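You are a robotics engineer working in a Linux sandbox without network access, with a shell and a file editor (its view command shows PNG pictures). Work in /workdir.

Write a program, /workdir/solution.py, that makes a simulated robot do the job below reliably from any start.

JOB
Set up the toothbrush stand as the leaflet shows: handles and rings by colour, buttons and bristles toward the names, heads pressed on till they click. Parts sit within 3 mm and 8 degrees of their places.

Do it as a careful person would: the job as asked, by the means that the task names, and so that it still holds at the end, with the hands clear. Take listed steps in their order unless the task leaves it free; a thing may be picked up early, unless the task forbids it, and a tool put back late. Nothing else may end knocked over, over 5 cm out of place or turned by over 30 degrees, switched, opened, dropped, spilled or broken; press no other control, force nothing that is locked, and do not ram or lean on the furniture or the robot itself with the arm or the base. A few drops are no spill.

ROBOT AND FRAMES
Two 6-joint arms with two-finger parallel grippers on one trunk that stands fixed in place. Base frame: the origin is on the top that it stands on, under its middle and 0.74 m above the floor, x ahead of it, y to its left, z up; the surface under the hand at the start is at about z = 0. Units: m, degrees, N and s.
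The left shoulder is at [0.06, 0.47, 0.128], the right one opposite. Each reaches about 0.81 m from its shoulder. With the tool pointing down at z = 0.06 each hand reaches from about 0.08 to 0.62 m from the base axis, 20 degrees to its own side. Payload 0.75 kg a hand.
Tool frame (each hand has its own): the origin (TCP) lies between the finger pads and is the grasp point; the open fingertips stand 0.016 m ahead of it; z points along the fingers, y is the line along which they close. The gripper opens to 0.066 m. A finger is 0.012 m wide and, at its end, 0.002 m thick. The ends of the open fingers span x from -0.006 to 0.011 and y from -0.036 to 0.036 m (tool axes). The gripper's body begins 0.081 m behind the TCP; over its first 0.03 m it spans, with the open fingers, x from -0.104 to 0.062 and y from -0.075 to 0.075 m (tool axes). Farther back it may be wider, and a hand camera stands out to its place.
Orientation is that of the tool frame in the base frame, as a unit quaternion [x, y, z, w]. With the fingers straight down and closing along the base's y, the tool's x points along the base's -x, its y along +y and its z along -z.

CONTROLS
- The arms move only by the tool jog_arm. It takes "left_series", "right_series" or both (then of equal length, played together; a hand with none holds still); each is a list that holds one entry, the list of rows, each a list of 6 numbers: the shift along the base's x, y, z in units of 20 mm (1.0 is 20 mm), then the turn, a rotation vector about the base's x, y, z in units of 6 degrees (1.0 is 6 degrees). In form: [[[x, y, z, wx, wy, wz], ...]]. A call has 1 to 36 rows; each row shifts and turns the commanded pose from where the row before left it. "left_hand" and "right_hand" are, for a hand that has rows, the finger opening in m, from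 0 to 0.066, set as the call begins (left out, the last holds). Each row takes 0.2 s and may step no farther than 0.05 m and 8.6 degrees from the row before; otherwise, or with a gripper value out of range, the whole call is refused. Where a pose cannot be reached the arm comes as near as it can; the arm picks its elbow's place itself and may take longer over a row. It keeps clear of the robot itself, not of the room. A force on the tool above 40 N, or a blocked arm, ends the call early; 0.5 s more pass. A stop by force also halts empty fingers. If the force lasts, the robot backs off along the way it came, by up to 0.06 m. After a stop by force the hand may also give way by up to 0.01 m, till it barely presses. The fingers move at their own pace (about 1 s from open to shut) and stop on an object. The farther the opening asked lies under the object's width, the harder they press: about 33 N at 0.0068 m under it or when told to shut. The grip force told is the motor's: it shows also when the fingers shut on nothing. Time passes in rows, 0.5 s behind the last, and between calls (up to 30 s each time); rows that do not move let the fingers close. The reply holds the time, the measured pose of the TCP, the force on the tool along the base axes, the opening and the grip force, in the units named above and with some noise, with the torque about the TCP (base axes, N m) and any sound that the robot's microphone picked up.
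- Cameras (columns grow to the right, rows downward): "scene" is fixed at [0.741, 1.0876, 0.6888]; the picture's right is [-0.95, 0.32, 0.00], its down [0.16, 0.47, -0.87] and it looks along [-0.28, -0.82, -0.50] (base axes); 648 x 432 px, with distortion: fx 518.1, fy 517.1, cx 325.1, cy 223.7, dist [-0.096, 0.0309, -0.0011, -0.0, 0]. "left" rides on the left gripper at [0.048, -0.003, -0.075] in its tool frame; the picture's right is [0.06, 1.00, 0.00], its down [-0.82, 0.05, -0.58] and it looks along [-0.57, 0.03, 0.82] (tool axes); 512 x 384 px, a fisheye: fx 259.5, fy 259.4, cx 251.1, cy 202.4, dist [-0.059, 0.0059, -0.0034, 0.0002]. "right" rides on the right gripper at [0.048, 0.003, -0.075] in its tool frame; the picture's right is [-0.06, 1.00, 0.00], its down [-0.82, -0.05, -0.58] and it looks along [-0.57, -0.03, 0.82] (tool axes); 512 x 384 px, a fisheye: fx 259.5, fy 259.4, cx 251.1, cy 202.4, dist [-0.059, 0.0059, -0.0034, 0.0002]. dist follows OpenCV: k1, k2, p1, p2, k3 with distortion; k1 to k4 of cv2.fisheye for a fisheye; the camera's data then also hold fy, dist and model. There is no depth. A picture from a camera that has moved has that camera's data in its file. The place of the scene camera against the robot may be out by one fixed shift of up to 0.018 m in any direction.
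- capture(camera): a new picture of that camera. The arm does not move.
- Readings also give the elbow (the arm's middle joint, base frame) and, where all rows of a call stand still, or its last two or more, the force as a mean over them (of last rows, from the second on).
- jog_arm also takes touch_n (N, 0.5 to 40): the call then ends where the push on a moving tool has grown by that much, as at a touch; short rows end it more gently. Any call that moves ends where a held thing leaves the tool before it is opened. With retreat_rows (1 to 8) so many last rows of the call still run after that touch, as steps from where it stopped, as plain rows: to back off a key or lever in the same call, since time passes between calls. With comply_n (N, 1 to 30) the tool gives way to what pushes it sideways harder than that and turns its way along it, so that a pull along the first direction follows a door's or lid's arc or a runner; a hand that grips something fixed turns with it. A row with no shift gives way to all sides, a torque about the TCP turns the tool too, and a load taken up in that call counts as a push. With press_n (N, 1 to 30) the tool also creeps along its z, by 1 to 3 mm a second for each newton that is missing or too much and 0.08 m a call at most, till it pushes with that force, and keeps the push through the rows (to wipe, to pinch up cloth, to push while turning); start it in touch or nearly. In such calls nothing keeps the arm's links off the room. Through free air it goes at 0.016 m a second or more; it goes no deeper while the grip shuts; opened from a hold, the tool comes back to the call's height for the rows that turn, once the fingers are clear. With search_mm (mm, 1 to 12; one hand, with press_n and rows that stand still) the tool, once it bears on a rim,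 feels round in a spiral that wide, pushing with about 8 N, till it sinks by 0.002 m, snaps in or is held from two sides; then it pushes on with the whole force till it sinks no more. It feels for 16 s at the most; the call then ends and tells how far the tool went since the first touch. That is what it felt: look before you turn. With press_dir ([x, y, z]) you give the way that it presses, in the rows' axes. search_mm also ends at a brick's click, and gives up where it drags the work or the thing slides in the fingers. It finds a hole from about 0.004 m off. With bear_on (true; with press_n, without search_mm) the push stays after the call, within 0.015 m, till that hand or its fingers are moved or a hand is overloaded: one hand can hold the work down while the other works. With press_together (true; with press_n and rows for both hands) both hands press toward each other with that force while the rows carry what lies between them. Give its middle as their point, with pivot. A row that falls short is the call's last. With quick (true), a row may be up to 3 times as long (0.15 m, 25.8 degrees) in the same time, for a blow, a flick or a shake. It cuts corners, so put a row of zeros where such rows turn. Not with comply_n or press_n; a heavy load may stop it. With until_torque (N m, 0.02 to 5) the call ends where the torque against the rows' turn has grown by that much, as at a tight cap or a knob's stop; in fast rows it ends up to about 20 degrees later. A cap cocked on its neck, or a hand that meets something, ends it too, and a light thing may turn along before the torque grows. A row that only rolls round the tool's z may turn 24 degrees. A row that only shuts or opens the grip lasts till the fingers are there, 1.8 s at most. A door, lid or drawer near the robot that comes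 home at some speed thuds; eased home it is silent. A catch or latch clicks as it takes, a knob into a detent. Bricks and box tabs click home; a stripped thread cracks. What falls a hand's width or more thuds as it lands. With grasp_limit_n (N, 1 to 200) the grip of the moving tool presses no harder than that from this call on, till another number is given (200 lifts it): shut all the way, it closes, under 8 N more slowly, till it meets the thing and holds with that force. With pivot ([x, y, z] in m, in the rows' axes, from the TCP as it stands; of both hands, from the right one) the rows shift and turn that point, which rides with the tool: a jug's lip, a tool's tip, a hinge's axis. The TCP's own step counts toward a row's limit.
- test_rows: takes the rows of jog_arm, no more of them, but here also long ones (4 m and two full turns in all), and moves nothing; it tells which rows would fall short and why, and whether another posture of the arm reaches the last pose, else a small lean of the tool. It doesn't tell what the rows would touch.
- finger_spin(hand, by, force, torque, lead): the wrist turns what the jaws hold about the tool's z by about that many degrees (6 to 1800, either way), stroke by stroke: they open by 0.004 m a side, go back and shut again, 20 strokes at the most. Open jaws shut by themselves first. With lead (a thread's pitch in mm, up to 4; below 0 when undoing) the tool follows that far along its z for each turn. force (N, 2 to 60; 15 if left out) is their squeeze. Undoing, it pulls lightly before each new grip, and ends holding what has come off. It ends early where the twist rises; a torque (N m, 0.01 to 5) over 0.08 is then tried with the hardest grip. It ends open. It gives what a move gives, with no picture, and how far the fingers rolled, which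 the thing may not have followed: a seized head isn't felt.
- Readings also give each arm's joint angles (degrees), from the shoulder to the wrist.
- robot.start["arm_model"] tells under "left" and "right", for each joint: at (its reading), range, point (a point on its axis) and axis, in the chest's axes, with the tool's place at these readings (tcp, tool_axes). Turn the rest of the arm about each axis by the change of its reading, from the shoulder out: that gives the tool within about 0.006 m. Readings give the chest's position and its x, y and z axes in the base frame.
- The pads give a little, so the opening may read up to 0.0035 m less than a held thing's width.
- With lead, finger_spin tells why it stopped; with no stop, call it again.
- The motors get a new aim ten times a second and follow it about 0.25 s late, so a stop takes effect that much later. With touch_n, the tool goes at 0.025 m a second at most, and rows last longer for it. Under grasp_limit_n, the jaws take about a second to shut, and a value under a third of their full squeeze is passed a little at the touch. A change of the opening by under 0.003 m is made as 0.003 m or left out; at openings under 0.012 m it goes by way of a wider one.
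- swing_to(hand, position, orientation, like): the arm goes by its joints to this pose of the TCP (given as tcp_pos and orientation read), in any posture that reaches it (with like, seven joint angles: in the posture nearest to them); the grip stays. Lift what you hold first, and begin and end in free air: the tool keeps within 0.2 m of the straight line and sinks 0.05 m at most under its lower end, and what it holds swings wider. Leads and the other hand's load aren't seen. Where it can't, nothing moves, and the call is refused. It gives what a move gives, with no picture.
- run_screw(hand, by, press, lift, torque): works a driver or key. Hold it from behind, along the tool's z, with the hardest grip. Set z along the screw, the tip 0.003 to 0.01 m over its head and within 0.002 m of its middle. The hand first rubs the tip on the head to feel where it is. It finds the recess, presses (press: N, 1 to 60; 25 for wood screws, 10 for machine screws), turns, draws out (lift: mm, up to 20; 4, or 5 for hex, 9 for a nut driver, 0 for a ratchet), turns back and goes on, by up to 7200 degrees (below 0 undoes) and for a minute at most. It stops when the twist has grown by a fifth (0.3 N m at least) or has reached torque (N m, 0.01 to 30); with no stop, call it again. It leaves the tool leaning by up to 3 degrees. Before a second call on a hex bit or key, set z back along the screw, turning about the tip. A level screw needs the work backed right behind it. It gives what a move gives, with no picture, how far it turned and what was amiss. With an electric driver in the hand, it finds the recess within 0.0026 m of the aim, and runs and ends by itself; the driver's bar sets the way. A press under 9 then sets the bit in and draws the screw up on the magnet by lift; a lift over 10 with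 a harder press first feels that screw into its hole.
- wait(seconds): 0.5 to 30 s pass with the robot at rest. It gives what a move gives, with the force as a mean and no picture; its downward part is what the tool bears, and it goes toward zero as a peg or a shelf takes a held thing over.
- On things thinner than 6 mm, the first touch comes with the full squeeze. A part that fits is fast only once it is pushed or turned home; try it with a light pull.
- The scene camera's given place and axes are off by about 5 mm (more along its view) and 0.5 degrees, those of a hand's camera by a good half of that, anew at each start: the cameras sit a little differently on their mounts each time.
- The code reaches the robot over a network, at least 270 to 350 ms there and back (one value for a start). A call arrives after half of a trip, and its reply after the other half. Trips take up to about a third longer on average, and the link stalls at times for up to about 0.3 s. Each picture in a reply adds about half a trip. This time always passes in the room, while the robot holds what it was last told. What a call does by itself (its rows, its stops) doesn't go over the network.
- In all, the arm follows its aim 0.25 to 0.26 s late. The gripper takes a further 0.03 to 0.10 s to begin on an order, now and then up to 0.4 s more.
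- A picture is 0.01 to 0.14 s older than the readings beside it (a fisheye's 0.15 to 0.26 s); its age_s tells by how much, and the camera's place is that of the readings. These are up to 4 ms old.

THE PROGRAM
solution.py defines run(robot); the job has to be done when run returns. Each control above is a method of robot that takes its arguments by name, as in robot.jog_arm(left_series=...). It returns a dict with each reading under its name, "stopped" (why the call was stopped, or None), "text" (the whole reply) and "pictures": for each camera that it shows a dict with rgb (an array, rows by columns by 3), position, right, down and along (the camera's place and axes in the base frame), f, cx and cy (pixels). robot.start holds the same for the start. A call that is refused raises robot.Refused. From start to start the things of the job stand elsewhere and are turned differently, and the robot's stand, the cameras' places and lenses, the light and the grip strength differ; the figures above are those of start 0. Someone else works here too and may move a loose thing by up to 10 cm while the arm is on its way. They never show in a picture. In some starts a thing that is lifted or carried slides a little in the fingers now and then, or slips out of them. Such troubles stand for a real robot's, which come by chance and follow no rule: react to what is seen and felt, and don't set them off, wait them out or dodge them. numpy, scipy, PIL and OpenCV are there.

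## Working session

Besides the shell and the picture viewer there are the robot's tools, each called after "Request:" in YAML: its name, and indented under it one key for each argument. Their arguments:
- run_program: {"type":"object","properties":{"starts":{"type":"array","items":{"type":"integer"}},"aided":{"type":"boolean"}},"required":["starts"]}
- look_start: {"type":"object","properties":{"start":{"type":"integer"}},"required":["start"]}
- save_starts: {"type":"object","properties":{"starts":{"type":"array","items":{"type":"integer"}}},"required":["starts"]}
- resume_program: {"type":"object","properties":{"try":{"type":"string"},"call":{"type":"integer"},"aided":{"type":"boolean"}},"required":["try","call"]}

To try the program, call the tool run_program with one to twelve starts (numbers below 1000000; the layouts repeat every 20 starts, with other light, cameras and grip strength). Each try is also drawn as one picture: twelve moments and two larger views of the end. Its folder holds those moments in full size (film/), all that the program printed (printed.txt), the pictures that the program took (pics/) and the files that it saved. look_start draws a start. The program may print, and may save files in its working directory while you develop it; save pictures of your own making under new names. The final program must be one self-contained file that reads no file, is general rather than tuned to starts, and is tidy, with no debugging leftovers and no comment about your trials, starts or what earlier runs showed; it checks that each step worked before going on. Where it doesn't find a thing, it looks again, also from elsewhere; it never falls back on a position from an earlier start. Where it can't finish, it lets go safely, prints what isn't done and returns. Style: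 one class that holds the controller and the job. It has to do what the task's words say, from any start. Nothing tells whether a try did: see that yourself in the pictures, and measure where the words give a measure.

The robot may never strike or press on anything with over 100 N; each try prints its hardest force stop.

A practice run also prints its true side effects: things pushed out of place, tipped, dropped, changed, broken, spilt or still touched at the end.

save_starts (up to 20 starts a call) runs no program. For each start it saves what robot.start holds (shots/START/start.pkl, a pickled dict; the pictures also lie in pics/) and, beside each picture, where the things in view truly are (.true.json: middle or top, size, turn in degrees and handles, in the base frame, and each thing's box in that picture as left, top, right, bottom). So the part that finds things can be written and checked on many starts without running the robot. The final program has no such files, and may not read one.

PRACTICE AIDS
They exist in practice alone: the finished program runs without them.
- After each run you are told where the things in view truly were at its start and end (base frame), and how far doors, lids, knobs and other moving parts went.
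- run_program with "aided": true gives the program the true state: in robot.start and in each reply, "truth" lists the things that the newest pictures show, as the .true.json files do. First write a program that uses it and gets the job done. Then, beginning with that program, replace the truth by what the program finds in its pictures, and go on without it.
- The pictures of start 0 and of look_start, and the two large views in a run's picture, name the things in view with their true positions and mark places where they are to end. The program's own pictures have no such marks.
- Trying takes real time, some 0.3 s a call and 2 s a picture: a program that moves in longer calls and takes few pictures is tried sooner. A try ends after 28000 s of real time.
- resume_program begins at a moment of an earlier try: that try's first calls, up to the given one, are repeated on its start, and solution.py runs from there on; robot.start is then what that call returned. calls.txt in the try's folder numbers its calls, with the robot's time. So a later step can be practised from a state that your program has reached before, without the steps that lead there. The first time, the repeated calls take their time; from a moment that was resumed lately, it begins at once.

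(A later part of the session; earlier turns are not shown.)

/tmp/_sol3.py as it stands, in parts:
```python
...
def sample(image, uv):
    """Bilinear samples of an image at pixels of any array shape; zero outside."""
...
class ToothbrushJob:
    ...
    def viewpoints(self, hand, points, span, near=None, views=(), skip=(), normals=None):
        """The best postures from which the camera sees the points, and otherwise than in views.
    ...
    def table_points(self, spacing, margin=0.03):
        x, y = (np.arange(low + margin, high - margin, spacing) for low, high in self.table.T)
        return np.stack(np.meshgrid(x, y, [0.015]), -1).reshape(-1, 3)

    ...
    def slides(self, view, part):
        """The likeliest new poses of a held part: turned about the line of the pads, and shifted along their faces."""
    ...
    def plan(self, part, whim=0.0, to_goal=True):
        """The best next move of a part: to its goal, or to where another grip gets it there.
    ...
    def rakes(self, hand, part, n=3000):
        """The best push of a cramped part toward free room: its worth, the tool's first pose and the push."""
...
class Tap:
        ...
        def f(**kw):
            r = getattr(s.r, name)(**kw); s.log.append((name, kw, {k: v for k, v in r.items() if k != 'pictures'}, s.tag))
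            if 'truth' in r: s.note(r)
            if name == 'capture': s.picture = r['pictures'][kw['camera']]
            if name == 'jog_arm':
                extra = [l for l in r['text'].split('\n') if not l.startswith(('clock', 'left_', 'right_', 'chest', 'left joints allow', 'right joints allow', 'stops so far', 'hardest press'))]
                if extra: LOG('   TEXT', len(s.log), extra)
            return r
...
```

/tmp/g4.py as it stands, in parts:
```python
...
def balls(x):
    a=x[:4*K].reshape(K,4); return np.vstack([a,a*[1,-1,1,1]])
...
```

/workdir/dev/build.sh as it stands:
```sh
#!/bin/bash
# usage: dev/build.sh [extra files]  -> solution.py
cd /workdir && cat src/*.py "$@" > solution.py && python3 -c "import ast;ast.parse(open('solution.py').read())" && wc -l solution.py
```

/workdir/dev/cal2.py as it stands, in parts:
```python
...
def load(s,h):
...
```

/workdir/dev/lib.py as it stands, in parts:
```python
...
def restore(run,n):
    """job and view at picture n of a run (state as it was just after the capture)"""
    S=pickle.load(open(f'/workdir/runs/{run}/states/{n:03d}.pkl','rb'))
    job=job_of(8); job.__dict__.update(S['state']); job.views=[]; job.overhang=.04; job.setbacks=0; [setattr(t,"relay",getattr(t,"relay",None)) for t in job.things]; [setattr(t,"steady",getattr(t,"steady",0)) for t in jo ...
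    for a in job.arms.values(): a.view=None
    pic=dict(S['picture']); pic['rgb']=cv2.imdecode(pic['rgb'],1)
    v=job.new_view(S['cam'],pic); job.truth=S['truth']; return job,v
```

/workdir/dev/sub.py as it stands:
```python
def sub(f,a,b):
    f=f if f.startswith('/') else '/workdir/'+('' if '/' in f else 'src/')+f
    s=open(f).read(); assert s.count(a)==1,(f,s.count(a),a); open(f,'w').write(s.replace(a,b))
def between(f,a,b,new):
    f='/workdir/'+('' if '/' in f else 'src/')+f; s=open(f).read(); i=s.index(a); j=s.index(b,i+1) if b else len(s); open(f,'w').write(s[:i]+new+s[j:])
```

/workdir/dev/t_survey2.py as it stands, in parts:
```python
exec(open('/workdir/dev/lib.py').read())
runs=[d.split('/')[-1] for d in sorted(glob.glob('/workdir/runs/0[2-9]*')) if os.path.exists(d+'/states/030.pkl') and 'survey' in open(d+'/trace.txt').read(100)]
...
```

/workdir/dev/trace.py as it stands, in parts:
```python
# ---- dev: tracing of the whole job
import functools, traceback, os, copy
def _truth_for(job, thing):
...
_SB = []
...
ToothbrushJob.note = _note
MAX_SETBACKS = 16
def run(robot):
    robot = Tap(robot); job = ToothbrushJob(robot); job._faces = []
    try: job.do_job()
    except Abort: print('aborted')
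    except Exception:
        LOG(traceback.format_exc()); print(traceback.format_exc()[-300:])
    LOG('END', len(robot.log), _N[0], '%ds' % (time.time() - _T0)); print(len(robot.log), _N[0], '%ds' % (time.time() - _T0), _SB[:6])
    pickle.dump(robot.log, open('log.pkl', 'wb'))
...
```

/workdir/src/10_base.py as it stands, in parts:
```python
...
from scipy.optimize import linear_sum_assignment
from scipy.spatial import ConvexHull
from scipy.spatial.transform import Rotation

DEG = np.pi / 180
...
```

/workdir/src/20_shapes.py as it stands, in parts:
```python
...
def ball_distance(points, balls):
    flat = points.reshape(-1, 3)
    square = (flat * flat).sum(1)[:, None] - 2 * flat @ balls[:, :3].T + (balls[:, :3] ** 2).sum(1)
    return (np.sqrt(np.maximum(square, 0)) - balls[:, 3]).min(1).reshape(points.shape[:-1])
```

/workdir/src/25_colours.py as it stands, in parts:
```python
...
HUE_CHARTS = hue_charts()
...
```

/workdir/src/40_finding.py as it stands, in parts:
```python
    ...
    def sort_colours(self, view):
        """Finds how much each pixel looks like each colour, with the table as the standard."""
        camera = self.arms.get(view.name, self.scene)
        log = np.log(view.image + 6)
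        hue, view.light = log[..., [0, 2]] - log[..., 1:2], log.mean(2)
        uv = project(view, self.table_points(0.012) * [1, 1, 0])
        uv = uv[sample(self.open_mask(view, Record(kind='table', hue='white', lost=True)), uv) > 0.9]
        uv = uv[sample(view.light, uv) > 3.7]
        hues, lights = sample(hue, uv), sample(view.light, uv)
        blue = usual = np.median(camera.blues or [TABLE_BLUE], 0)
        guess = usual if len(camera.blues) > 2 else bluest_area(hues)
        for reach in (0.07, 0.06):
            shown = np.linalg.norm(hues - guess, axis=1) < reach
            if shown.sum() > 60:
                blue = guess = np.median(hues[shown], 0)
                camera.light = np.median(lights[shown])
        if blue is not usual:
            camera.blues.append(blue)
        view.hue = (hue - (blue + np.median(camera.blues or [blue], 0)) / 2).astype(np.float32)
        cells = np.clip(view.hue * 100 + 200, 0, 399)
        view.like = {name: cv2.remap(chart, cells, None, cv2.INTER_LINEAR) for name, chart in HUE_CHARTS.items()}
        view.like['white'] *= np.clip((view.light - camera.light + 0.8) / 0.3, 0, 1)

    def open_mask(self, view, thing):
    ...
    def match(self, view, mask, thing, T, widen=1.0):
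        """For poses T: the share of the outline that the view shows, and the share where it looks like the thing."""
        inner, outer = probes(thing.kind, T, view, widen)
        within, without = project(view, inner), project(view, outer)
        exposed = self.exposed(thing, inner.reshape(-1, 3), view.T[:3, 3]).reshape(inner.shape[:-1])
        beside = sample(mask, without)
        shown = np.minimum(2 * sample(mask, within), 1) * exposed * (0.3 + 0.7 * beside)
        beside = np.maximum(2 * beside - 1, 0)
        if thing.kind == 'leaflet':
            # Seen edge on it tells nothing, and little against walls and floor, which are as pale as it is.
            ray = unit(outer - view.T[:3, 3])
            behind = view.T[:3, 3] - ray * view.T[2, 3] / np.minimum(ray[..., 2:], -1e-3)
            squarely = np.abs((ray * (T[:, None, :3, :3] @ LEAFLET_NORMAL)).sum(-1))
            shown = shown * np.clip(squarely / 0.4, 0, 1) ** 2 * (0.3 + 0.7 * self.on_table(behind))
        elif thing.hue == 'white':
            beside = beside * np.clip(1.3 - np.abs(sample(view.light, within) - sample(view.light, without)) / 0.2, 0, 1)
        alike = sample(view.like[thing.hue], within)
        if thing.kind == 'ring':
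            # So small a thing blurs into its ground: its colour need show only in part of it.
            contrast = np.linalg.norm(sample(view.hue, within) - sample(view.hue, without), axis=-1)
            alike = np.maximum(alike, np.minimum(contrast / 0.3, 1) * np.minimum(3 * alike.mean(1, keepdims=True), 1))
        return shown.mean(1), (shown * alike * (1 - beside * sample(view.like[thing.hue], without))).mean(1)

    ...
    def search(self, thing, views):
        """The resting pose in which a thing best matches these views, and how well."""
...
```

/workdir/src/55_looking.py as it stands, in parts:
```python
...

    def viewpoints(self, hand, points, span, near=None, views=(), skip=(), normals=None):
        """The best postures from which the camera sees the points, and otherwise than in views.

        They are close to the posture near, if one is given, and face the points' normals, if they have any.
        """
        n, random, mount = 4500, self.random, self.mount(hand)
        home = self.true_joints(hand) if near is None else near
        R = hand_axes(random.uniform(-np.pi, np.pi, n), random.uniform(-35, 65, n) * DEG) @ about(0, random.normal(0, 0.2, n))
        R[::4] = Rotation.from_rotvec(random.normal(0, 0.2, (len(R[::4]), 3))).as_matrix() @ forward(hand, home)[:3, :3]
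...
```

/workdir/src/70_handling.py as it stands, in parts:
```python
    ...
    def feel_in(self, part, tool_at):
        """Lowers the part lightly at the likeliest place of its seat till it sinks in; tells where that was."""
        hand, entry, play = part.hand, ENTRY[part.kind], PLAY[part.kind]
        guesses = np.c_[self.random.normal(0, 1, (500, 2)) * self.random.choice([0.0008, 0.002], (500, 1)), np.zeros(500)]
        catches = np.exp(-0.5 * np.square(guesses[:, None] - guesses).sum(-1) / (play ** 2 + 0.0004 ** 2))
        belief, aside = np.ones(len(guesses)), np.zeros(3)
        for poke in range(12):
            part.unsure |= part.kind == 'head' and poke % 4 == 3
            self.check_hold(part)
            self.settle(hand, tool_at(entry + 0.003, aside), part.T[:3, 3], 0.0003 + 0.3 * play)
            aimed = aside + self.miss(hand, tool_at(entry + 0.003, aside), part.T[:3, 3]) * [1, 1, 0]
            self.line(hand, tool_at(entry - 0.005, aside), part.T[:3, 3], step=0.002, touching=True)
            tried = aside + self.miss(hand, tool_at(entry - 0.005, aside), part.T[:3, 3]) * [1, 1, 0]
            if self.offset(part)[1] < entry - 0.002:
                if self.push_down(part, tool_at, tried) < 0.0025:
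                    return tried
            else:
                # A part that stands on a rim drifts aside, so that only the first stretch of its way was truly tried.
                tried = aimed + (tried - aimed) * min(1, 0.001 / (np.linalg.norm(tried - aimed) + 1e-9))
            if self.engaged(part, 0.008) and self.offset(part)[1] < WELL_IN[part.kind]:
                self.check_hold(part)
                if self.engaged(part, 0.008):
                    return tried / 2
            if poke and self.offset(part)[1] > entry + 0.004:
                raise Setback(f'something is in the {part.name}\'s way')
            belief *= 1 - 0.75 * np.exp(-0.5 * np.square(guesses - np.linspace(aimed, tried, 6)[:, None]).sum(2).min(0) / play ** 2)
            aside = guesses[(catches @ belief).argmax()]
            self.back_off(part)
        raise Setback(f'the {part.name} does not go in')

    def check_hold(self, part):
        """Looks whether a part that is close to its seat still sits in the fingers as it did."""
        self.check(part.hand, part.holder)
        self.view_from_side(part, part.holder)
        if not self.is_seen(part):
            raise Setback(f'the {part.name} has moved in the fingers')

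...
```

View /tmp/s1.png

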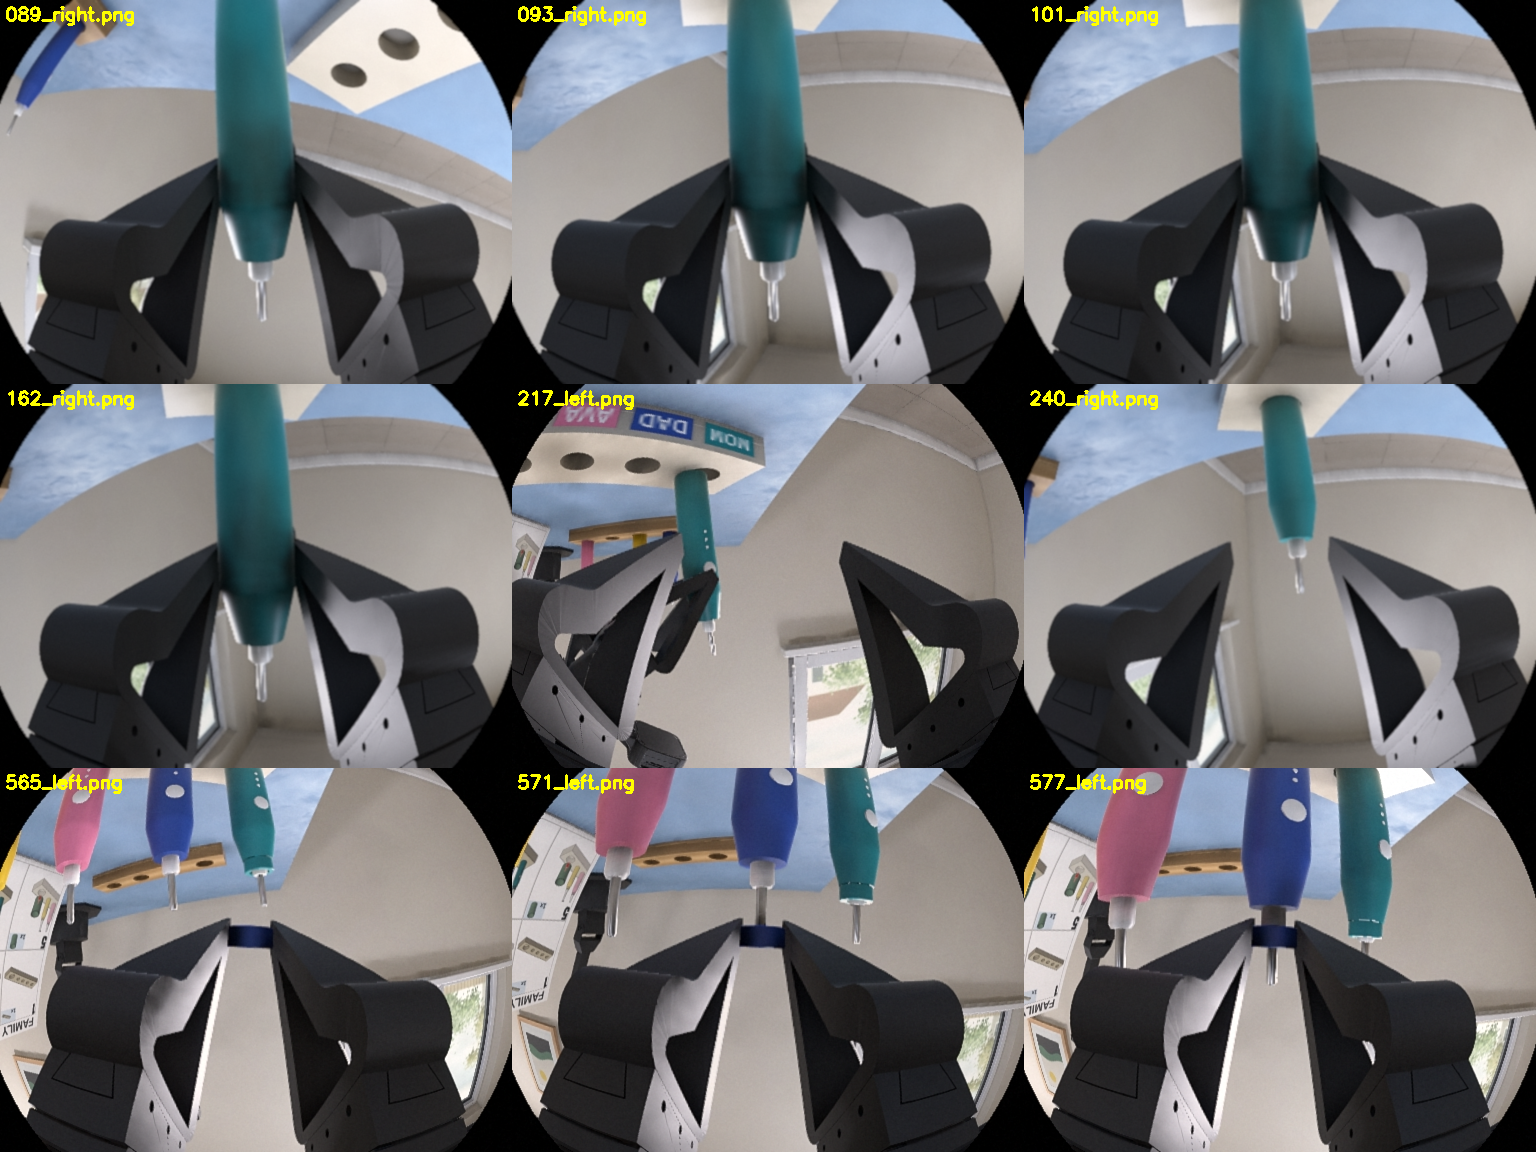

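```bash
cd /workdir; cat dev/lib.py; cat src/25_colours.py | sed -n 1,60p; grep -n "like" src/*.py | grep -v alike | cut -c1-170; grep -n "def ball_distance" -A14 src/*.py; grep -n "def solid_distance" -A8 src/*.py;  grep -n "def base_distance" -A12 src/*.py
```

```text
import os,sys,pickle,json,glob,time
import numpy as np
_src=''.join(open(f).read() for f in sorted(glob.glob('/workdir/src/*.py')))+open('/workdir/dev/aid.py').read().replace("open('trace.txt', 'w')","sys.stdout")
_f='/tmp/_sol%d.py'%(hash(_src)%1000*0+os.getpid()%4); open(_f,'w').write(_src)
exec(compile(_src,_f,'exec'))
def start_of(i): return pickle.load(open(f'/workdir/shots/{i}/start.pkl','rb'))
def truth_of(i,cams=('scene','left','right')):
    out=[]
    for c in cams:
        for t in json.load(open(f'/workdir/shots/{i}/pics/000_{c}.true.json'))['things']:
            if not any(t['name']==o['name'] and t['centre']==o['centre'] for o in out): out.append(t)
    return out
def job_of(i):
    class R: start=start_of(i); Refused=Exception
    return ToothbrushJob(R)
def save(path,img): cv2.imwrite(path,np.clip(img,0,255).astype(np.uint8)[...,::-1])
def tile(ims,c):
    h=max(i.shape[0] for i in ims); w=max(i.shape[1] for i in ims)
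    ims=[np.pad(i,((0,h-i.shape[0]),(0,w-i.shape[1]),(0,0))) for i in ims]
    ims+= [np.zeros_like(ims[0])]*(-len(ims)%c)
    return np.vstack([np.hstack(ims[k:k+c]) for k in range(0,len(ims),c)])
def label(im,s):
    im=np.ascontiguousarray(np.clip(im,0,255).astype(np.uint8)); cv2.putText(im,str(s),(3,13),0,.45,(255,255,0),1,cv2.LINE_AA); return im
def shot_view(s):
    v=Record(name=s['cam'],image=s['image'].astype(np.float32),T=s['T'],focal=s['focal'],centre=s['centre'],dist=s['dist'],fisheye=s['fisheye'])
    v.blocked=np.zeros(v.image.shape[:2],np.uint8); v.depth=v.blocked+9.; return v
def zoom(v,c,half,z,pts=()):
    x0,y0=int(c[0]-half[0]),int(c[1]-half[1])
    M=np.array([[z,0,-x0*z+(z-1)/2],[0,z,-y0*z+(z-1)/2]],float)
    im=cv2.warpAffine(np.clip(v.image,0,255).astype(np.uint8),M,(int(2*half[0]*z),int(2*half[1]*z)),flags=cv2.INTER_CUBIC)
    for uv,col in pts:
        for p in np.reshape(uv,(-1,2)):
            q=M@np.r_[p,1]
            if np.abs(q).max()<5000: cv2.circle(im,(int(q[0]*8),int(q[1]*8)),8,col,-1,cv2.LINE_AA,3)
    return im
def outline_px(v,kind,T,px=2.5):
    eye=carry(inverse(T),v.T[:3,3]); return project(v,carry(T,outline(kind,eye,px*np.linalg.norm(eye)/v.focal[0])[0]))
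def rect(v,T,half,z0,z1,res,grid=.005,facing=None):
    eye=carry(inverse(T),v.T[:3,3]); b=np.arctan2(eye[1],eye[0]) if facing is None else facing; side=np.array([-np.sin(b),np.cos(b),0])
    u=np.arange(-half,half,res); z=np.arange(z1,z0,-res)
    im=sample(v.image,project(v,carry(T,u[None,:,None]*side+z[:,None,None]*UP))); im=np.ascontiguousarray(np.clip(im*255/np.percentile(im,99.5),0,255).astype(np.uint8))
    for k in np.arange(np.ceil(z0/grid),z1/grid):
        r=int(round((z1-k*grid)/res)); im[min(r,len(im)-1),::4]=(255,0,0)
        if k%2==0: cv2.putText(im,'%d'%round(k*grid*1e3),(0,r),0,.4,(255,255,0))
    for k in np.arange(-2,3): 
        c=int(round((half+k*grid)/res))
        if 0<=c<im.shape[1]: im[::4,c]=(255,0,0)
    return im
def shots(run): return pickle.load(open(f'/workdir/runs/{run}/log.pkl','rb'))['shots']
def fake_job(s):
    """a job whose arm stands as in this shot, with exact camera"""
    job=job_of(8); h=s['cam']; a=job.arms[h]; a.q=backward(h,s['tool']); a.opening=s['opening']; a.mount=inverse(s['tool'])@s['T']
    job.arms[HANDS[h=='left']].q=PARKED; job.covariance*=1e-3; T=s['T']
    v=job.new_view(h,dict(rgb=s['image'],position=T[:3,3],right=T[:3,0],down=T[:3,1],along=T[:3,2],f=s['focal'][0],fy=s['focal'][1],cx=s['centre'][0],cy=s['centre'][1],dist=s['dist'],model='fisheye'))
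    return job,v
def kind_name(n): return n.split()[-1]
RECS=sorted(glob.glob('/workdir/runs/01[46]_start*/rec.pkl'))
def merged(lists):
    out=[]
    for L in lists:
        for t in L:
            if kind_of(t) and not any(t['name']==o['name'] and np.linalg.norm(np.subtract(t['centre'],o['centre']))<.01 for o in out): out.append(t)
    return out
def layout_truth(i):
    L=[truth_of(k) for k in (i%20,i%20+40)]
    for f in RECS:
        if int(f.split('start')[1].split('/')[0])%20==i%20: d=pickle.load(open(f,'rb')); L+=[x['truth'] for x in d['rec']]
    return merged(L)
def rec_job(f):
    d=pickle.load(open(f,'rb'))
    class R: start=d['start']; Refused=Exception
    return ToothbrushJob(R),d['rec']
def replay(job,x):
    for h,(q,o) in x['stances'].items(): job.arms[h].q,job.arms[h].opening=q,o
    return job.new_view(x['cam'],x['picture'])
LT=pickle.load(open('/workdir/dev/layouts.pkl','rb'))
def true_things(i):
    j=job_of(8); j.things=[]; from_truth(j,LT[i%20]); return j.things
def err(t,T,i):
    c=carry(T,[0,0,LENGTH.get(t.kind,0)/2]); L=[o for o in true_things(i) if o.name==t.name]
    if not L: return 'tilt %.0f at %s (no truth)'%(tilt_of(T)/DEG,c.round(3))
    o=min(L,key=lambda o:np.linalg.norm((o.T[:3,3]-c)[:2])); y=wrap(yaw_of(T)-yaw_of(o.T))
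    if t.kind in('block','board'): y=wrap(2*y)/2
    return '%.0fmm'%(np.linalg.norm((o.T[:3,3]-c)[:2])*1e3)+(' y%.0f'%(y/DEG) if t.kind not in PROFILES else ' t%.0f'%(tilt_of(T)/DEG)*int(tilt_of(T)>0))
def draw_things(job,v,z=1):
    pts=[]
    for t in job.things:
        if t.lost: continue
        if t.kind=='leaflet': pts.append((project(v,carry(t.T,np.vstack([stroke(a,b,.01)[0] for a,b in zip(LEAFLET,np.roll(LEAFLET,1,0))]))),(255,0,0)))
        else: pts.append((outline_px(v,t.kind,job.where(t),4),(255,0,0) if t.kind in SLABS else (0,255,0)))
    h,w=v.image.shape[:2]; return zoom(v,(w/2,h/2),(w/2,h/2),z,pts)
def restore(run,n):
    """job and view at picture n of a run (state as it was just after the capture)"""
    S=pickle.load(open(f'/workdir/runs/{run}/states/{n:03d}.pkl','rb'))
    job=job_of(8); job.__dict__.update(S['state']); job.views=[]; job.overhang=.04; job.setbacks=0; [setattr(t,"relay",getattr(t,"relay",None)) for t in job.things]; [setattr(t,"steady",getattr(t,"steady",0)) for t in job.things]; [setattr(a,k,getattr(a,k,[])) for a in (*job.arms.values(),job.scene) for k in ("trail","barred","blues")]; [setattr(t,k,getattr(t,k,False)) for t in job.things for k in ("excused","unsure","tries","failures")]
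    for a in job.arms.values(): a.view=None
    pic=dict(S['picture']); pic['rgb']=cv2.imdecode(pic['rgb'],1)
    v=job.new_view(S['cam'],pic); job.truth=S['truth']; return job,v


# ---------------------------------------------------------------- colours and rough matching

# Each colour is a stretch, from washed out to full, in (log red/green, log blue/green), counted from the table's.
TABLE_BLUE = np.array([-0.16, 0.15])
HUES = {'table': [[-0.05, 0.05], [0.04, -0.05]], 'white': [[0.16, -0.16], [0.24, -0.28]],
        'wood': [[0.33, -0.42], [0.41, -0.58]], 'green': [[-0.01, -0.26], [-0.2, -0.48]],
        'teal': [[-0.26, -0.13], [-1.2, -0.12]], 'blue': [[-0.04, 0.23], [-0.35, 0.65]],
        'pink': [[0.36, -0.01], [0.85, 0.09]], 'yellow': [[0.3, -0.78], [0.36, -1.9]]}
HUE_OF = {'stand': 'white', 'leaflet': 'white', 'head': 'white', 'block': 'wood', 'board': 'wood', 'cup': 'green'}


def hue_charts():
    """For each colour, how much each cell of the colour plane belongs to it."""
    plane = np.stack(np.meshgrid(*[np.arange(-200, 200) / 100] * 2), -1)
    charts = []
    for a, b in np.array(list(HUES.values())):
        along = np.clip((plane - a) @ (b - a) / np.square(b - a).sum(), 0, 1)
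        charts.append(-np.linalg.norm(plane - a - along[..., None] * (b - a), axis=-1) / 0.025)
    charts = np.exp(charts - np.max(charts, 0))
    return dict(zip(HUES, (charts / charts.sum(0)).astype(np.float32)))


HUE_CHARTS = hue_charts()


def bluest_area(hues):
    """The bluest hue that many of these samples share: the table's, whatever the camera's colour cast."""
    hues = hues[::len(hues) // 1000 + 1]
    crowd = (np.linalg.norm(hues[:, None] - hues, axis=-1) < 0.04).sum(1)
    common = hues[(crowd > 0.08 * len(hues) + 20) & (np.linalg.norm(hues - TABLE_BLUE, axis=1) < 0.35)]
    return max(common, key=TABLE_BLUE.dot, default=TABLE_BLUE)


def probe_rows(sides, *ends):
    """Rows of (height, radius, margin inward, margin outward, angle round the line of sight)."""
    rows = [(*station, angle) for station in sides for angle in (0, 180)]
    rows += [(*station, sign * angle) for station, sign in zip(ends, (-1, 1)) for angle in (35, 70, 110, 145)]
    return np.array(rows) * [0.001, 0.001, 0.001, 0.001, DEG]


PROBES = {'handle': probe_rows([(z, 14, 4, 4) for z in (8, 32, 50, 70, 85, 97)] + [(114, 10.3, 3, 3)],
                               (0, 14, 5, 4), (117, 9.5, 3, 4)),
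          'ring': probe_rows([(1, 9, 1.7, 2), (7, 9, 1.7, 2)], (0, 9, 1.7, 2), (8, 9, 1.7, 2)),
          'head': probe_rows([(4, 6.5, 3, 3), (14, 5.8, 3, 3), (25, 4.8, 2.5, 3), (36, 3.7, 2.2, 3)], (0, 6.5, 3, 4)),
          'cup': probe_rows([(8, 24, 7, 6), (28, 25, 7, 6), (48, 26, 7, 6), (68, 27, 7, 6)], (0, 23.5, 7, 6), (75, 27, 7, 6))}
BRUSH_CORNERS = np.array([[x * side, y, z] for x, y in ((4.8, 2.2), (4.2, -11)) for side in (-1, 1) for z in (58, 78)]) / 1000
FOUND = {'stand': 0.55, 'leaflet': 0.57, 'board': 0.5, 'block': 0.4, 'cup': 0.45, 'handle': 0.4, 'ring': 0.42, 'head': 0.6}
LENGTH = {'handle': SHAFT_TOP, 'ring': RING_HEIGHT, 'head': 0.08, 'cup': 0.075}
SEATS = {'stand': np.c_[HOLE_X, np.zeros(5), np.full(5, HOLE_FLOOR)],
         'block': np.array([[0, y, 0.006] for y in (-0.09, -0.03, 0.03, 0.09)]),
         'board': np.array([[0.028, y, 0.012] for y in (-0.09, -0.03, 0.03, 0.09)])}


def flat_probes(kind, eye, margin):
    """Pairs of points within and without the outline of a slab or the leaflet, seen from eyes in its frame."""
    size = SLABS.get(kind)
    corners = LEAFLET if size is None else np.array([[-1, -1, 2], [1, -1, 2], [1, 1, 2], [-1, 1, 2]]) * size / 2
    inner, outer = [], []
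src/10_base.py:211:        X = np.concatenate([m * np.sin(t) / t, np.cos(t)] if view.fisheye else [m, np.ones_like(t)], -1)
src/30_filter.py:343:        blocked = self.hidden_mask(view, thing) if thing.slot else np.zeros_like(view.blocked)
src/40_finding.py:5:        """Finds how much each pixel looks like each colour, with the table as the standard."""
src/40_finding.py:24:        view.like = {name: cv2.remap(chart, cells, None, cv2.INTER_LINEAR) for name, chart in HUE_CHARTS.items()}
src/40_finding.py:25:        view.like['white'] *= np.clip((view.light - camera.light + 0.8) / 0.3, 0, 1)
src/40_finding.py:65:        """For poses T: the share of the outline that the view shows, and the share where it looks like the thing."""
src/40_finding.py:115:            v, u = np.nonzero(view.like[thing.hue] * mask > 0.5)
src/40_finding.py:175:            blue += sample((view.like['table'] - 0.3) * (1 - view.blocked), project(view, grid))
src/40_finding.py:241:        share = sample(view.like[ring.hue], uv).mean()
src/57_tracking.py:5:        """The likeliest new poses of a held part: turned about the line of the pads, and shifted along their faces."""
src/70_handling.py:211:        """Lowers the part lightly at the likeliest place of its seat till it sinks in; tells where that was."""
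src/20_shapes.py:248:def ball_distance(points, balls):
src/20_shapes.py-249-    flat = points.reshape(-1, 3)
src/20_shapes.py-250-    square = (flat * flat).sum(1)[:, None] - 2 * flat @ balls[:, :3].T + (balls[:, :3] ** 2).sum(1)
src/20_shapes.py-251-    return (np.sqrt(np.maximum(square, 0)) - balls[:, 3]).min(1).reshape(points.shape[:-1])
src/20_shapes.py:241:def solid_distance(points, corners):
src/20_shapes.py-242-    """A close lower bound of the distance from the convex hull of these corners."""
src/20_shapes.py-243-    bevels = [v for v in np.ndindex(3, 3, 2) if v != (1, 1, 0)]
src/20_shapes.py-244-    normals = np.vstack([ConvexHull(corners).equations[:, :3], unit(np.array(bevels) - [1.0, 1, 0])])
src/20_shapes.py-245-    return (points @ normals.T - (corners @ normals.T).max(0)).max(-1)
src/20_shapes.py-246-
src/20_shapes.py-247-
src/20_shapes.py-248-def ball_distance(points, balls):
src/20_shapes.py-249-    flat = points.reshape(-1, 3)
src/20_shapes.py:224:def base_distance(points):
src/20_shapes.py-225-    """How far points, given from the foot of an arm, are from its turntable, its column and the box behind them."""
src/20_shapes.py-226-    x, y, z = np.moveaxis(points, -1, 0)
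src/20_shapes.py-227-    radius, box = np.hypot(x, y), np.hypot(np.maximum(np.abs(x + 0.098) - 0.098, 0), np.maximum(np.abs(y) - 0.052, 0))
src/20_shapes.py-228-    solids = (radius - 0.101, z - 0.074), (radius - 0.037, z - 0.146), (box, z - 0.081)
src/20_shapes.py-229-    return np.min([np.hypot(np.maximum(aside, 0), np.maximum(above, 0)) for aside, above in solids], 0)
src/20_shapes.py-230-
src/20_shapes.py-231-
src/20_shapes.py-232-def box_distance(points, T, half):
src/20_shapes.py-233-    d = np.abs(carry(inverse(T), points)) - half
src/20_shapes.py-234-    return np.linalg.norm(np.maximum(d, 0), axis=-1) + np.minimum(d.max(-1), 0)
src/20_shapes.py-235-
src/20_shapes.py-236-
```

```bash
cd /workdir; cat > /tmp/mem.py <<'E'
import resource,tracemalloc
rss=lambda: resource.getrusage(0).ru_maxrss//1024
exec(open('/workdir/dev/lib.py').read())
print('import',rss())
job,v=restore('042_start209',150); job.arms['left'].view=job.arms['right'].view=v
print('restore',rss())
tracemalloc.start()
def T(n,f):
    tracemalloc.reset_peak(); a=tracemalloc.get_traced_memory()[0]; t=time.time()
    try: r=f()
    except Exception as e: r=None; print(repr(e))
    c,p=tracemalloc.get_traced_memory(); print(n,'peak',(p-a)>>20,'kept',(c-a)>>20,'%.1fs'%(time.time()-t),rss()); return r
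x=T('view',lambda:restore('042_start209',151))
for a in job.arms.values():
    if a.load: print('load',a.load.name); T('slides',lambda:job.slides(v,a.load))
for p in job.heads+[job.cup]: T('plan '+p.name,lambda:job.plan(p,0,False))
T('rakes',lambda:job.rakes('left',job.heads[-1]))
T('viewpoints',lambda:job.viewpoints('left',job.table_points(.06),(.35,.6)))
T('viewpoints',lambda:job.viewpoints('left',job.table_points(.04),(.35,.6),views=[v]))
for t in (job.stand,job.leaflet,job.cup,job.heads[0]): T('search '+t.name,lambda:job.search(t,[v]))
E
OMP_NUM_THREADS=1 python /tmp/mem.py
```

```text
import 133
restore 133
view peak 21 kept 13 0.1s 144
load blue ring
slides peak 52 kept 0 0.4s 193
plan head peak 465 kept 0 2.8s 638
plan head peak 487 kept 0 2.1s 661
plan head peak 488 kept 0 2.0s 664
plan head peak 493 kept 0 1.8s 670
plan cup peak 474 kept 0 6.1s 670
rakes peak 173 kept 0 0.3s 670
viewpoints peak 206 kept 0 0.3s 670
viewpoints peak 250 kept 0 0.5s 670
search stand peak 40 kept 0 0.1s 670
search leaflet peak 41 kept 0 0.1s 670
search cup peak 8 kept 0 0.1s 670
search head peak 8 kept 0 0.1s 670
```

```bash
cd /workdir; cat > /tmp/e.py <<'E'
exec(open('/workdir/dev/sub.py').read())
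sub('20_shapes.py','''def ball_distance(points, balls):
    flat = points.reshape(-1, 3)
    square = (flat * flat).sum(1)[:, None] - 2 * flat @ balls[:, :3].T + (balls[:, :3] ** 2).sum(1)
    return (np.sqrt(np.maximum(square, 0)) - balls[:, 3]).min(1).reshape(points.shape[:-1])
''','''def ball_distance(points, balls):
    """How far points are from the nearest ball; batch by batch, which spares memory."""
    batches = np.array_split(points.reshape(-1, 3), points.size // 3000 + 1)
    nearest = [(cdist(batch, balls[:, :3]) - balls[:, 3]).min(1) for batch in batches]
    return np.concatenate(nearest).reshape(points.shape[:-1])
''')
sub('10_base.py','from scipy.spatial import ConvexHull\n','from scipy.spatial import ConvexHull\nfrom scipy.spatial.distance import cdist\n')
E
python /tmp/e.py; OMP_NUM_THREADS=1 python /tmp/mem.py
```

```text
import 132
restore 132
view peak 21 kept 13 0.1s 144
load blue ring
slides peak 52 kept 0 0.4s 193
plan head peak 59 kept 0 1.9s 199
plan head peak 61 kept 0 1.5s 202
plan head peak 63 kept 0 1.4s 204
plan head peak 63 kept 0 1.3s 204
plan cup peak 64 kept 0 4.2s 205
rakes peak 19 kept 0 0.2s 205
viewpoints peak 76 kept 0 0.2s 220
viewpoints peak 175 kept 0 0.5s 318
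search stand peak 40 kept 0 0.1s 318
search leaflet peak 41 kept 0 0.1s 318
search cup peak 8 kept 0 0.1s 318
search head peak 8 kept 0 0.1s 318
```

```bash
cd /workdir; cat > /tmp/e.py <<'E'
exec(open('/workdir/dev/sub.py').read())
sub('25_colours.py','''def bluest_area(hues):''','''def likeness(view, colour):
    """How much each pixel of a view looks like a colour; white must not be much darker than the table."""
    like = cv2.remap(HUE_CHARTS[colour], np.clip(view.hue * 100 + 200, 0, 399), None, cv2.INTER_LINEAR)
    return like * np.clip((view.light + 0.8) / 0.3, 0, 1) if colour == 'white' else like


def bluest_area(hues):''')
sub('40_finding.py','''        """Finds how much each pixel looks like each colour, with the table as the standard."""''','''        """Finds the hue and the lightness of each pixel, with the table as the standard."""''')
sub('40_finding.py','''hue, view.light = log[..., [0, 2]]''','''hue, light = log[..., [0, 2]]''')
sub('40_finding.py','''        uv = uv[sample(view.light, uv) > 3.7]
        hues, lights = sample(hue, uv), sample(view.light, uv)''','''        uv = uv[sample(light, uv) > 3.7]
        hues, lights = sample(hue, uv), sample(light, uv)''')
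sub('40_finding.py','''        cells = np.clip(view.hue * 100 + 200, 0, 399)
        view.like = {name: cv2.remap(chart, cells, None, cv2.INTER_LINEAR) for name, chart in HUE_CHARTS.items()}
        view.like['white'] *= np.clip((view.light - camera.light + 0.8) / 0.3, 0, 1)
''','''        view.light = light - camera.light
''')
sub('40_finding.py','''        alike = sample(view.like[thing.hue], within)''','''        like = likeness(view, thing.hue)
        alike = sample(like, within)''')
sub('40_finding.py','''sample(view.like[thing.hue], without)''','''sample(like, without)''')
sub('40_finding.py','''view.like[thing.hue] * mask''','''likeness(view, thing.hue) * mask''')
sub('40_finding.py',"view.like['table']","likeness(view, 'table')")
sub('40_finding.py',"view.like[ring.hue]","likeness(view, ring.hue)")
E
python /tmp/e.py; grep -n "\.light\|\.like" src/*.py | cut -c1-150; OMP_NUM_THREADS=1 python /tmp/mem.py; cat src/27_grips.py
```

```text
src/25_colours.py:31:    return like * np.clip((view.light + 0.8) / 0.3, 0, 1) if colour == 'white' else like
src/40_finding.py:19:                camera.light = np.median(lights[shown])
src/40_finding.py:23:        view.light = light - camera.light
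src/40_finding.py:77:            beside = beside * np.clip(1.3 - np.abs(sample(view.light, within) - sample(view.light, without)) / 0.2, 0, 1)
src/40_finding.py:356:        slopes = np.diff(sample(view.light, uv), axis=2)[..., free[1:] & free[:-1]]
import 132
restore 132
view peak 16 kept 7 0.1s 132
load blue ring
slides peak 52 kept 0 0.4s 184
plan head peak 59 kept 0 2.0s 187
plan head peak 61 kept 0 1.6s 190
plan head peak 63 kept 0 1.5s 192
plan head peak 63 kept 0 1.3s 194
plan cup peak 64 kept 0 4.4s 194
rakes peak 19 kept 0 0.2s 194
viewpoints peak 76 kept 0 0.2s 205
viewpoints peak 175 kept 0 0.5s 304
search stand peak 40 kept 0 0.2s 304
search leaflet peak 41 kept 0 0.2s 304
search cup peak 8 kept 0 0.2s 304
search head peak 8 kept 0 0.2s 304


# ---------------------------------------------------------------- ways to hold the parts

# For each grip: its height on the part, the width there, the step of its headings round the part,
# its pitches against the part's axis, and what speaks against it.
ACROSS = (-90, -75, -60, -45, 45, 60, 75, 90)
GRIPS = {'handle': [(0.088, 0.028, 15, range(-90, 91, 15), 0)],
         'ring': [(0.004, 0.018, 15, range(-90, 91, 10), 0)],
         'head': [(0.066, 0.011, 180, range(-60, 81, 10), 0), (0.028, 0.0105, 15, ACROSS, 1.1)],
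         'cup': [(0.05, 0.051, 15, range(-60, 76, 15), 0)]}
LYING_GRIPS = {**GRIPS, 'handle': GRIPS['handle'] + [(0.055, 0.028, 15, ACROSS, 0.4)],
               'head': [(0.028, 0.0105, 15, ACROSS, 1.1), (0.04, 0.008, 15, ACROSS, 1.3)]}
# The opening with which a part is held, and the least one with which the fingers can pass it.
OPENINGS = {'handle': (0.027, 0.039), 'ring': (0.016, 0.028), 'head': (0.009, 0.021), 'cup': (0.051, OPEN)}
# How far a part can slide along its axis and still be held.
SLIP = {'handle': 0.028, 'ring': 0.006, 'head': 0.010, 'cup': 0.020}
SQUEEZE = {'handle': 200, 'ring': 200, 'head': 200, 'cup': 22}
SLACK_GRIP = 2
BEST_PITCH = {'handle': 15 * DEG, 'ring': 5 * DEG, 'head': 10 * DEG, 'cup': 15 * DEG}
# How far over its seat a part first has to fit, how far aside it may be there, and how hard it may be pressed.
ENTRY = {'handle': 0.020, 'ring': 0.008, 'head': SHAFT_TOP - HEAD_SEAT, 'cup': 0.0235}
PLAY = {'handle': 0.0006, 'ring': 0.0012, 'head': 0.0018, 'cup': 0.0011}
PRESS = {'handle': 8, 'ring': 0, 'head': 36, 'cup': 12}
# How high over its seat a part may stop and still be so far in that pressing cannot tip it.
WELL_IN = {'handle': 0.009, 'ring': 0.004, 'head': 0.0155, 'cup': 0.008}
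CUP_SLANT = 6 * DEG
HEAD_NOD = 1.2 * DEG
HOVER = 0.045
RAKE = 0.04
FACED = ('handle', 'head')
SPINS = upright(np.zeros(3), np.arange(0, 360, 15) * DEG)
RING_FLIPPED = pose(RING_HEIGHT * UP, about(0, np.pi))


def lowest(kind, T):
    """The height of a round part's lowest point."""
    radius, z = PROFILES[kind].T
    return T[2, 3] + (z * T[2, 2] - radius * np.sin(tilt_of(T))).min()


def is_lying(T):
    return tilt_of(T) > 55 * DEG


def grasps(kind, T):
    """Tool poses in the frame of a part that rests at T, with their widths and what speaks against them."""
    rows, lying = [], tilt_of(T) > 15 * DEG
    for height, width, step, pitches, against in (LYING_GRIPS if lying else GRIPS)[kind]:
        headings = np.arctan2(T[2, 1], T[2, 0]) + np.array([0, np.pi]) if lying else np.arange(90, 450, step) * DEG
        rows += [(height, width, heading, pitch * DEG, against) for heading in headings for pitch in pitches]
    height, width, heading, pitch, against = np.array(rows).T
    R = hand_axes(heading, pitch)
    depth = 0.004 + 0.005 * np.abs(np.sin(pitch)) * (kind != 'ring')
    tools = T @ pose(height[:, None] * UP - R @ PAD + depth[:, None] * R[..., 2], R)
    tips = carry(tools, PAD + np.array([[-0.005, 0, 0], [0.005, 0, 0]]))[..., 2].min(1)
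    tools = shifted(tools, np.maximum(lowest(kind, T) + 0.001 - tips, 0)[:, None] * UP)
    return inverse(T) @ tools, width, against + 0.3 * np.abs(pitch - BEST_PITCH[kind]) + 0.25 * (pitch < 0) * (kind != 'ring')


def by_stem(kind, G):
    """Whether grasps G hold a head by its round stem, where it can rock between the pads."""
    return (kind == 'head') & (G[..., 2, :] @ np.r_[PAD, 1] < 0.05)


def leaning(kind, G):
    """How a part leans as it is put on the table with grasps G.

    A ring falls flat from there by itself. A head nods a little toward its bristles, since from a
    backward lean it would rock over.
    """
    fingers = G[:, :3, 2]
    lean = np.clip(np.arccos(-fingers[:, 2:].clip(-1, 1)) - 45 * DEG, 0, 45 * DEG) * (kind == 'ring')
    R = Rotation.from_rotvec(lean * unit(np.cross(UP, fingers))).as_matrix() @ about(0, HEAD_NOD * (kind == 'head'))
    return pose((0.009 * np.sin(lean) + 0.004 * np.cos(lean)) * UP - 0.004 * R[..., 2], R)
```

```bash
cd /workdir; cat > /tmp/e.py <<'E'
exec(open('/workdir/dev/sub.py').read())
sub('70_handling.py','''        belief, aside = np.ones(len(guesses)), np.zeros(3)
        for poke in range(12):
            part.unsure |= part.kind == 'head' and poke % 4 == 3
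            self.check_hold(part)
''','''        misses = np.zeros((0, 6, 1, 3))
        for poke in range(12):
            part.unsure |= poke % 4 == 3
            misses -= self.aside(part)
            self.check_hold(part)
            misses += self.aside(part)
            belief = np.prod(1 - 0.75 * np.exp(-0.5 * np.square(guesses - misses).sum(-1).min(1) / play ** 2), 0)
            aside = guesses[(catches @ belief).argmax()] * (poke > 0)
''')
sub('70_handling.py','''            belief *= 1 - 0.75 * np.exp(-0.5 * np.square(guesses - np.linspace(aimed, tried, 6)[:, None]).sum(2).min(0) / play ** 2)
            aside = guesses[(catches @ belief).argmax()]
''','''            misses = np.vstack([misses, np.linspace(aimed, tried, 6)[None, :, None]])
''')
E
python /tmp/e.py; python - <<'E'
s=open('/workdir/dev/trace.py').read()
if 'resource' not in s:
    s=s.replace("import functools, traceback, os, copy","import functools, traceback, os, copy, resource").replace("_SB[:6])","'%dMB' % (resource.getrusage(0).ru_maxrss >> 10), _SB[:6])").replace("MAX_SETBACKS = 16","MAX_SETBACKS = 24")
    open('/workdir/dev/trace.py','w').write(s)
import numpy as np
g=np.zeros((500,3)); m=np.zeros((0,6,1,3)); print(np.prod(1-.75*np.exp(-.5*np.square(g-m).sum(-1).min(1)),0).shape)
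m=np.vstack([m,np.linspace(np.zeros(3),np.ones(3),6)[None,:,None]]); print(np.prod(1-.75*np.exp(-.5*np.square(g-m).sum(-1).min(1)),0)[:2])
E
dev/build.sh dev/aid.py dev/trace.py
```

```text
(500,)
[0.25 0.25]
2816 solution.py
```

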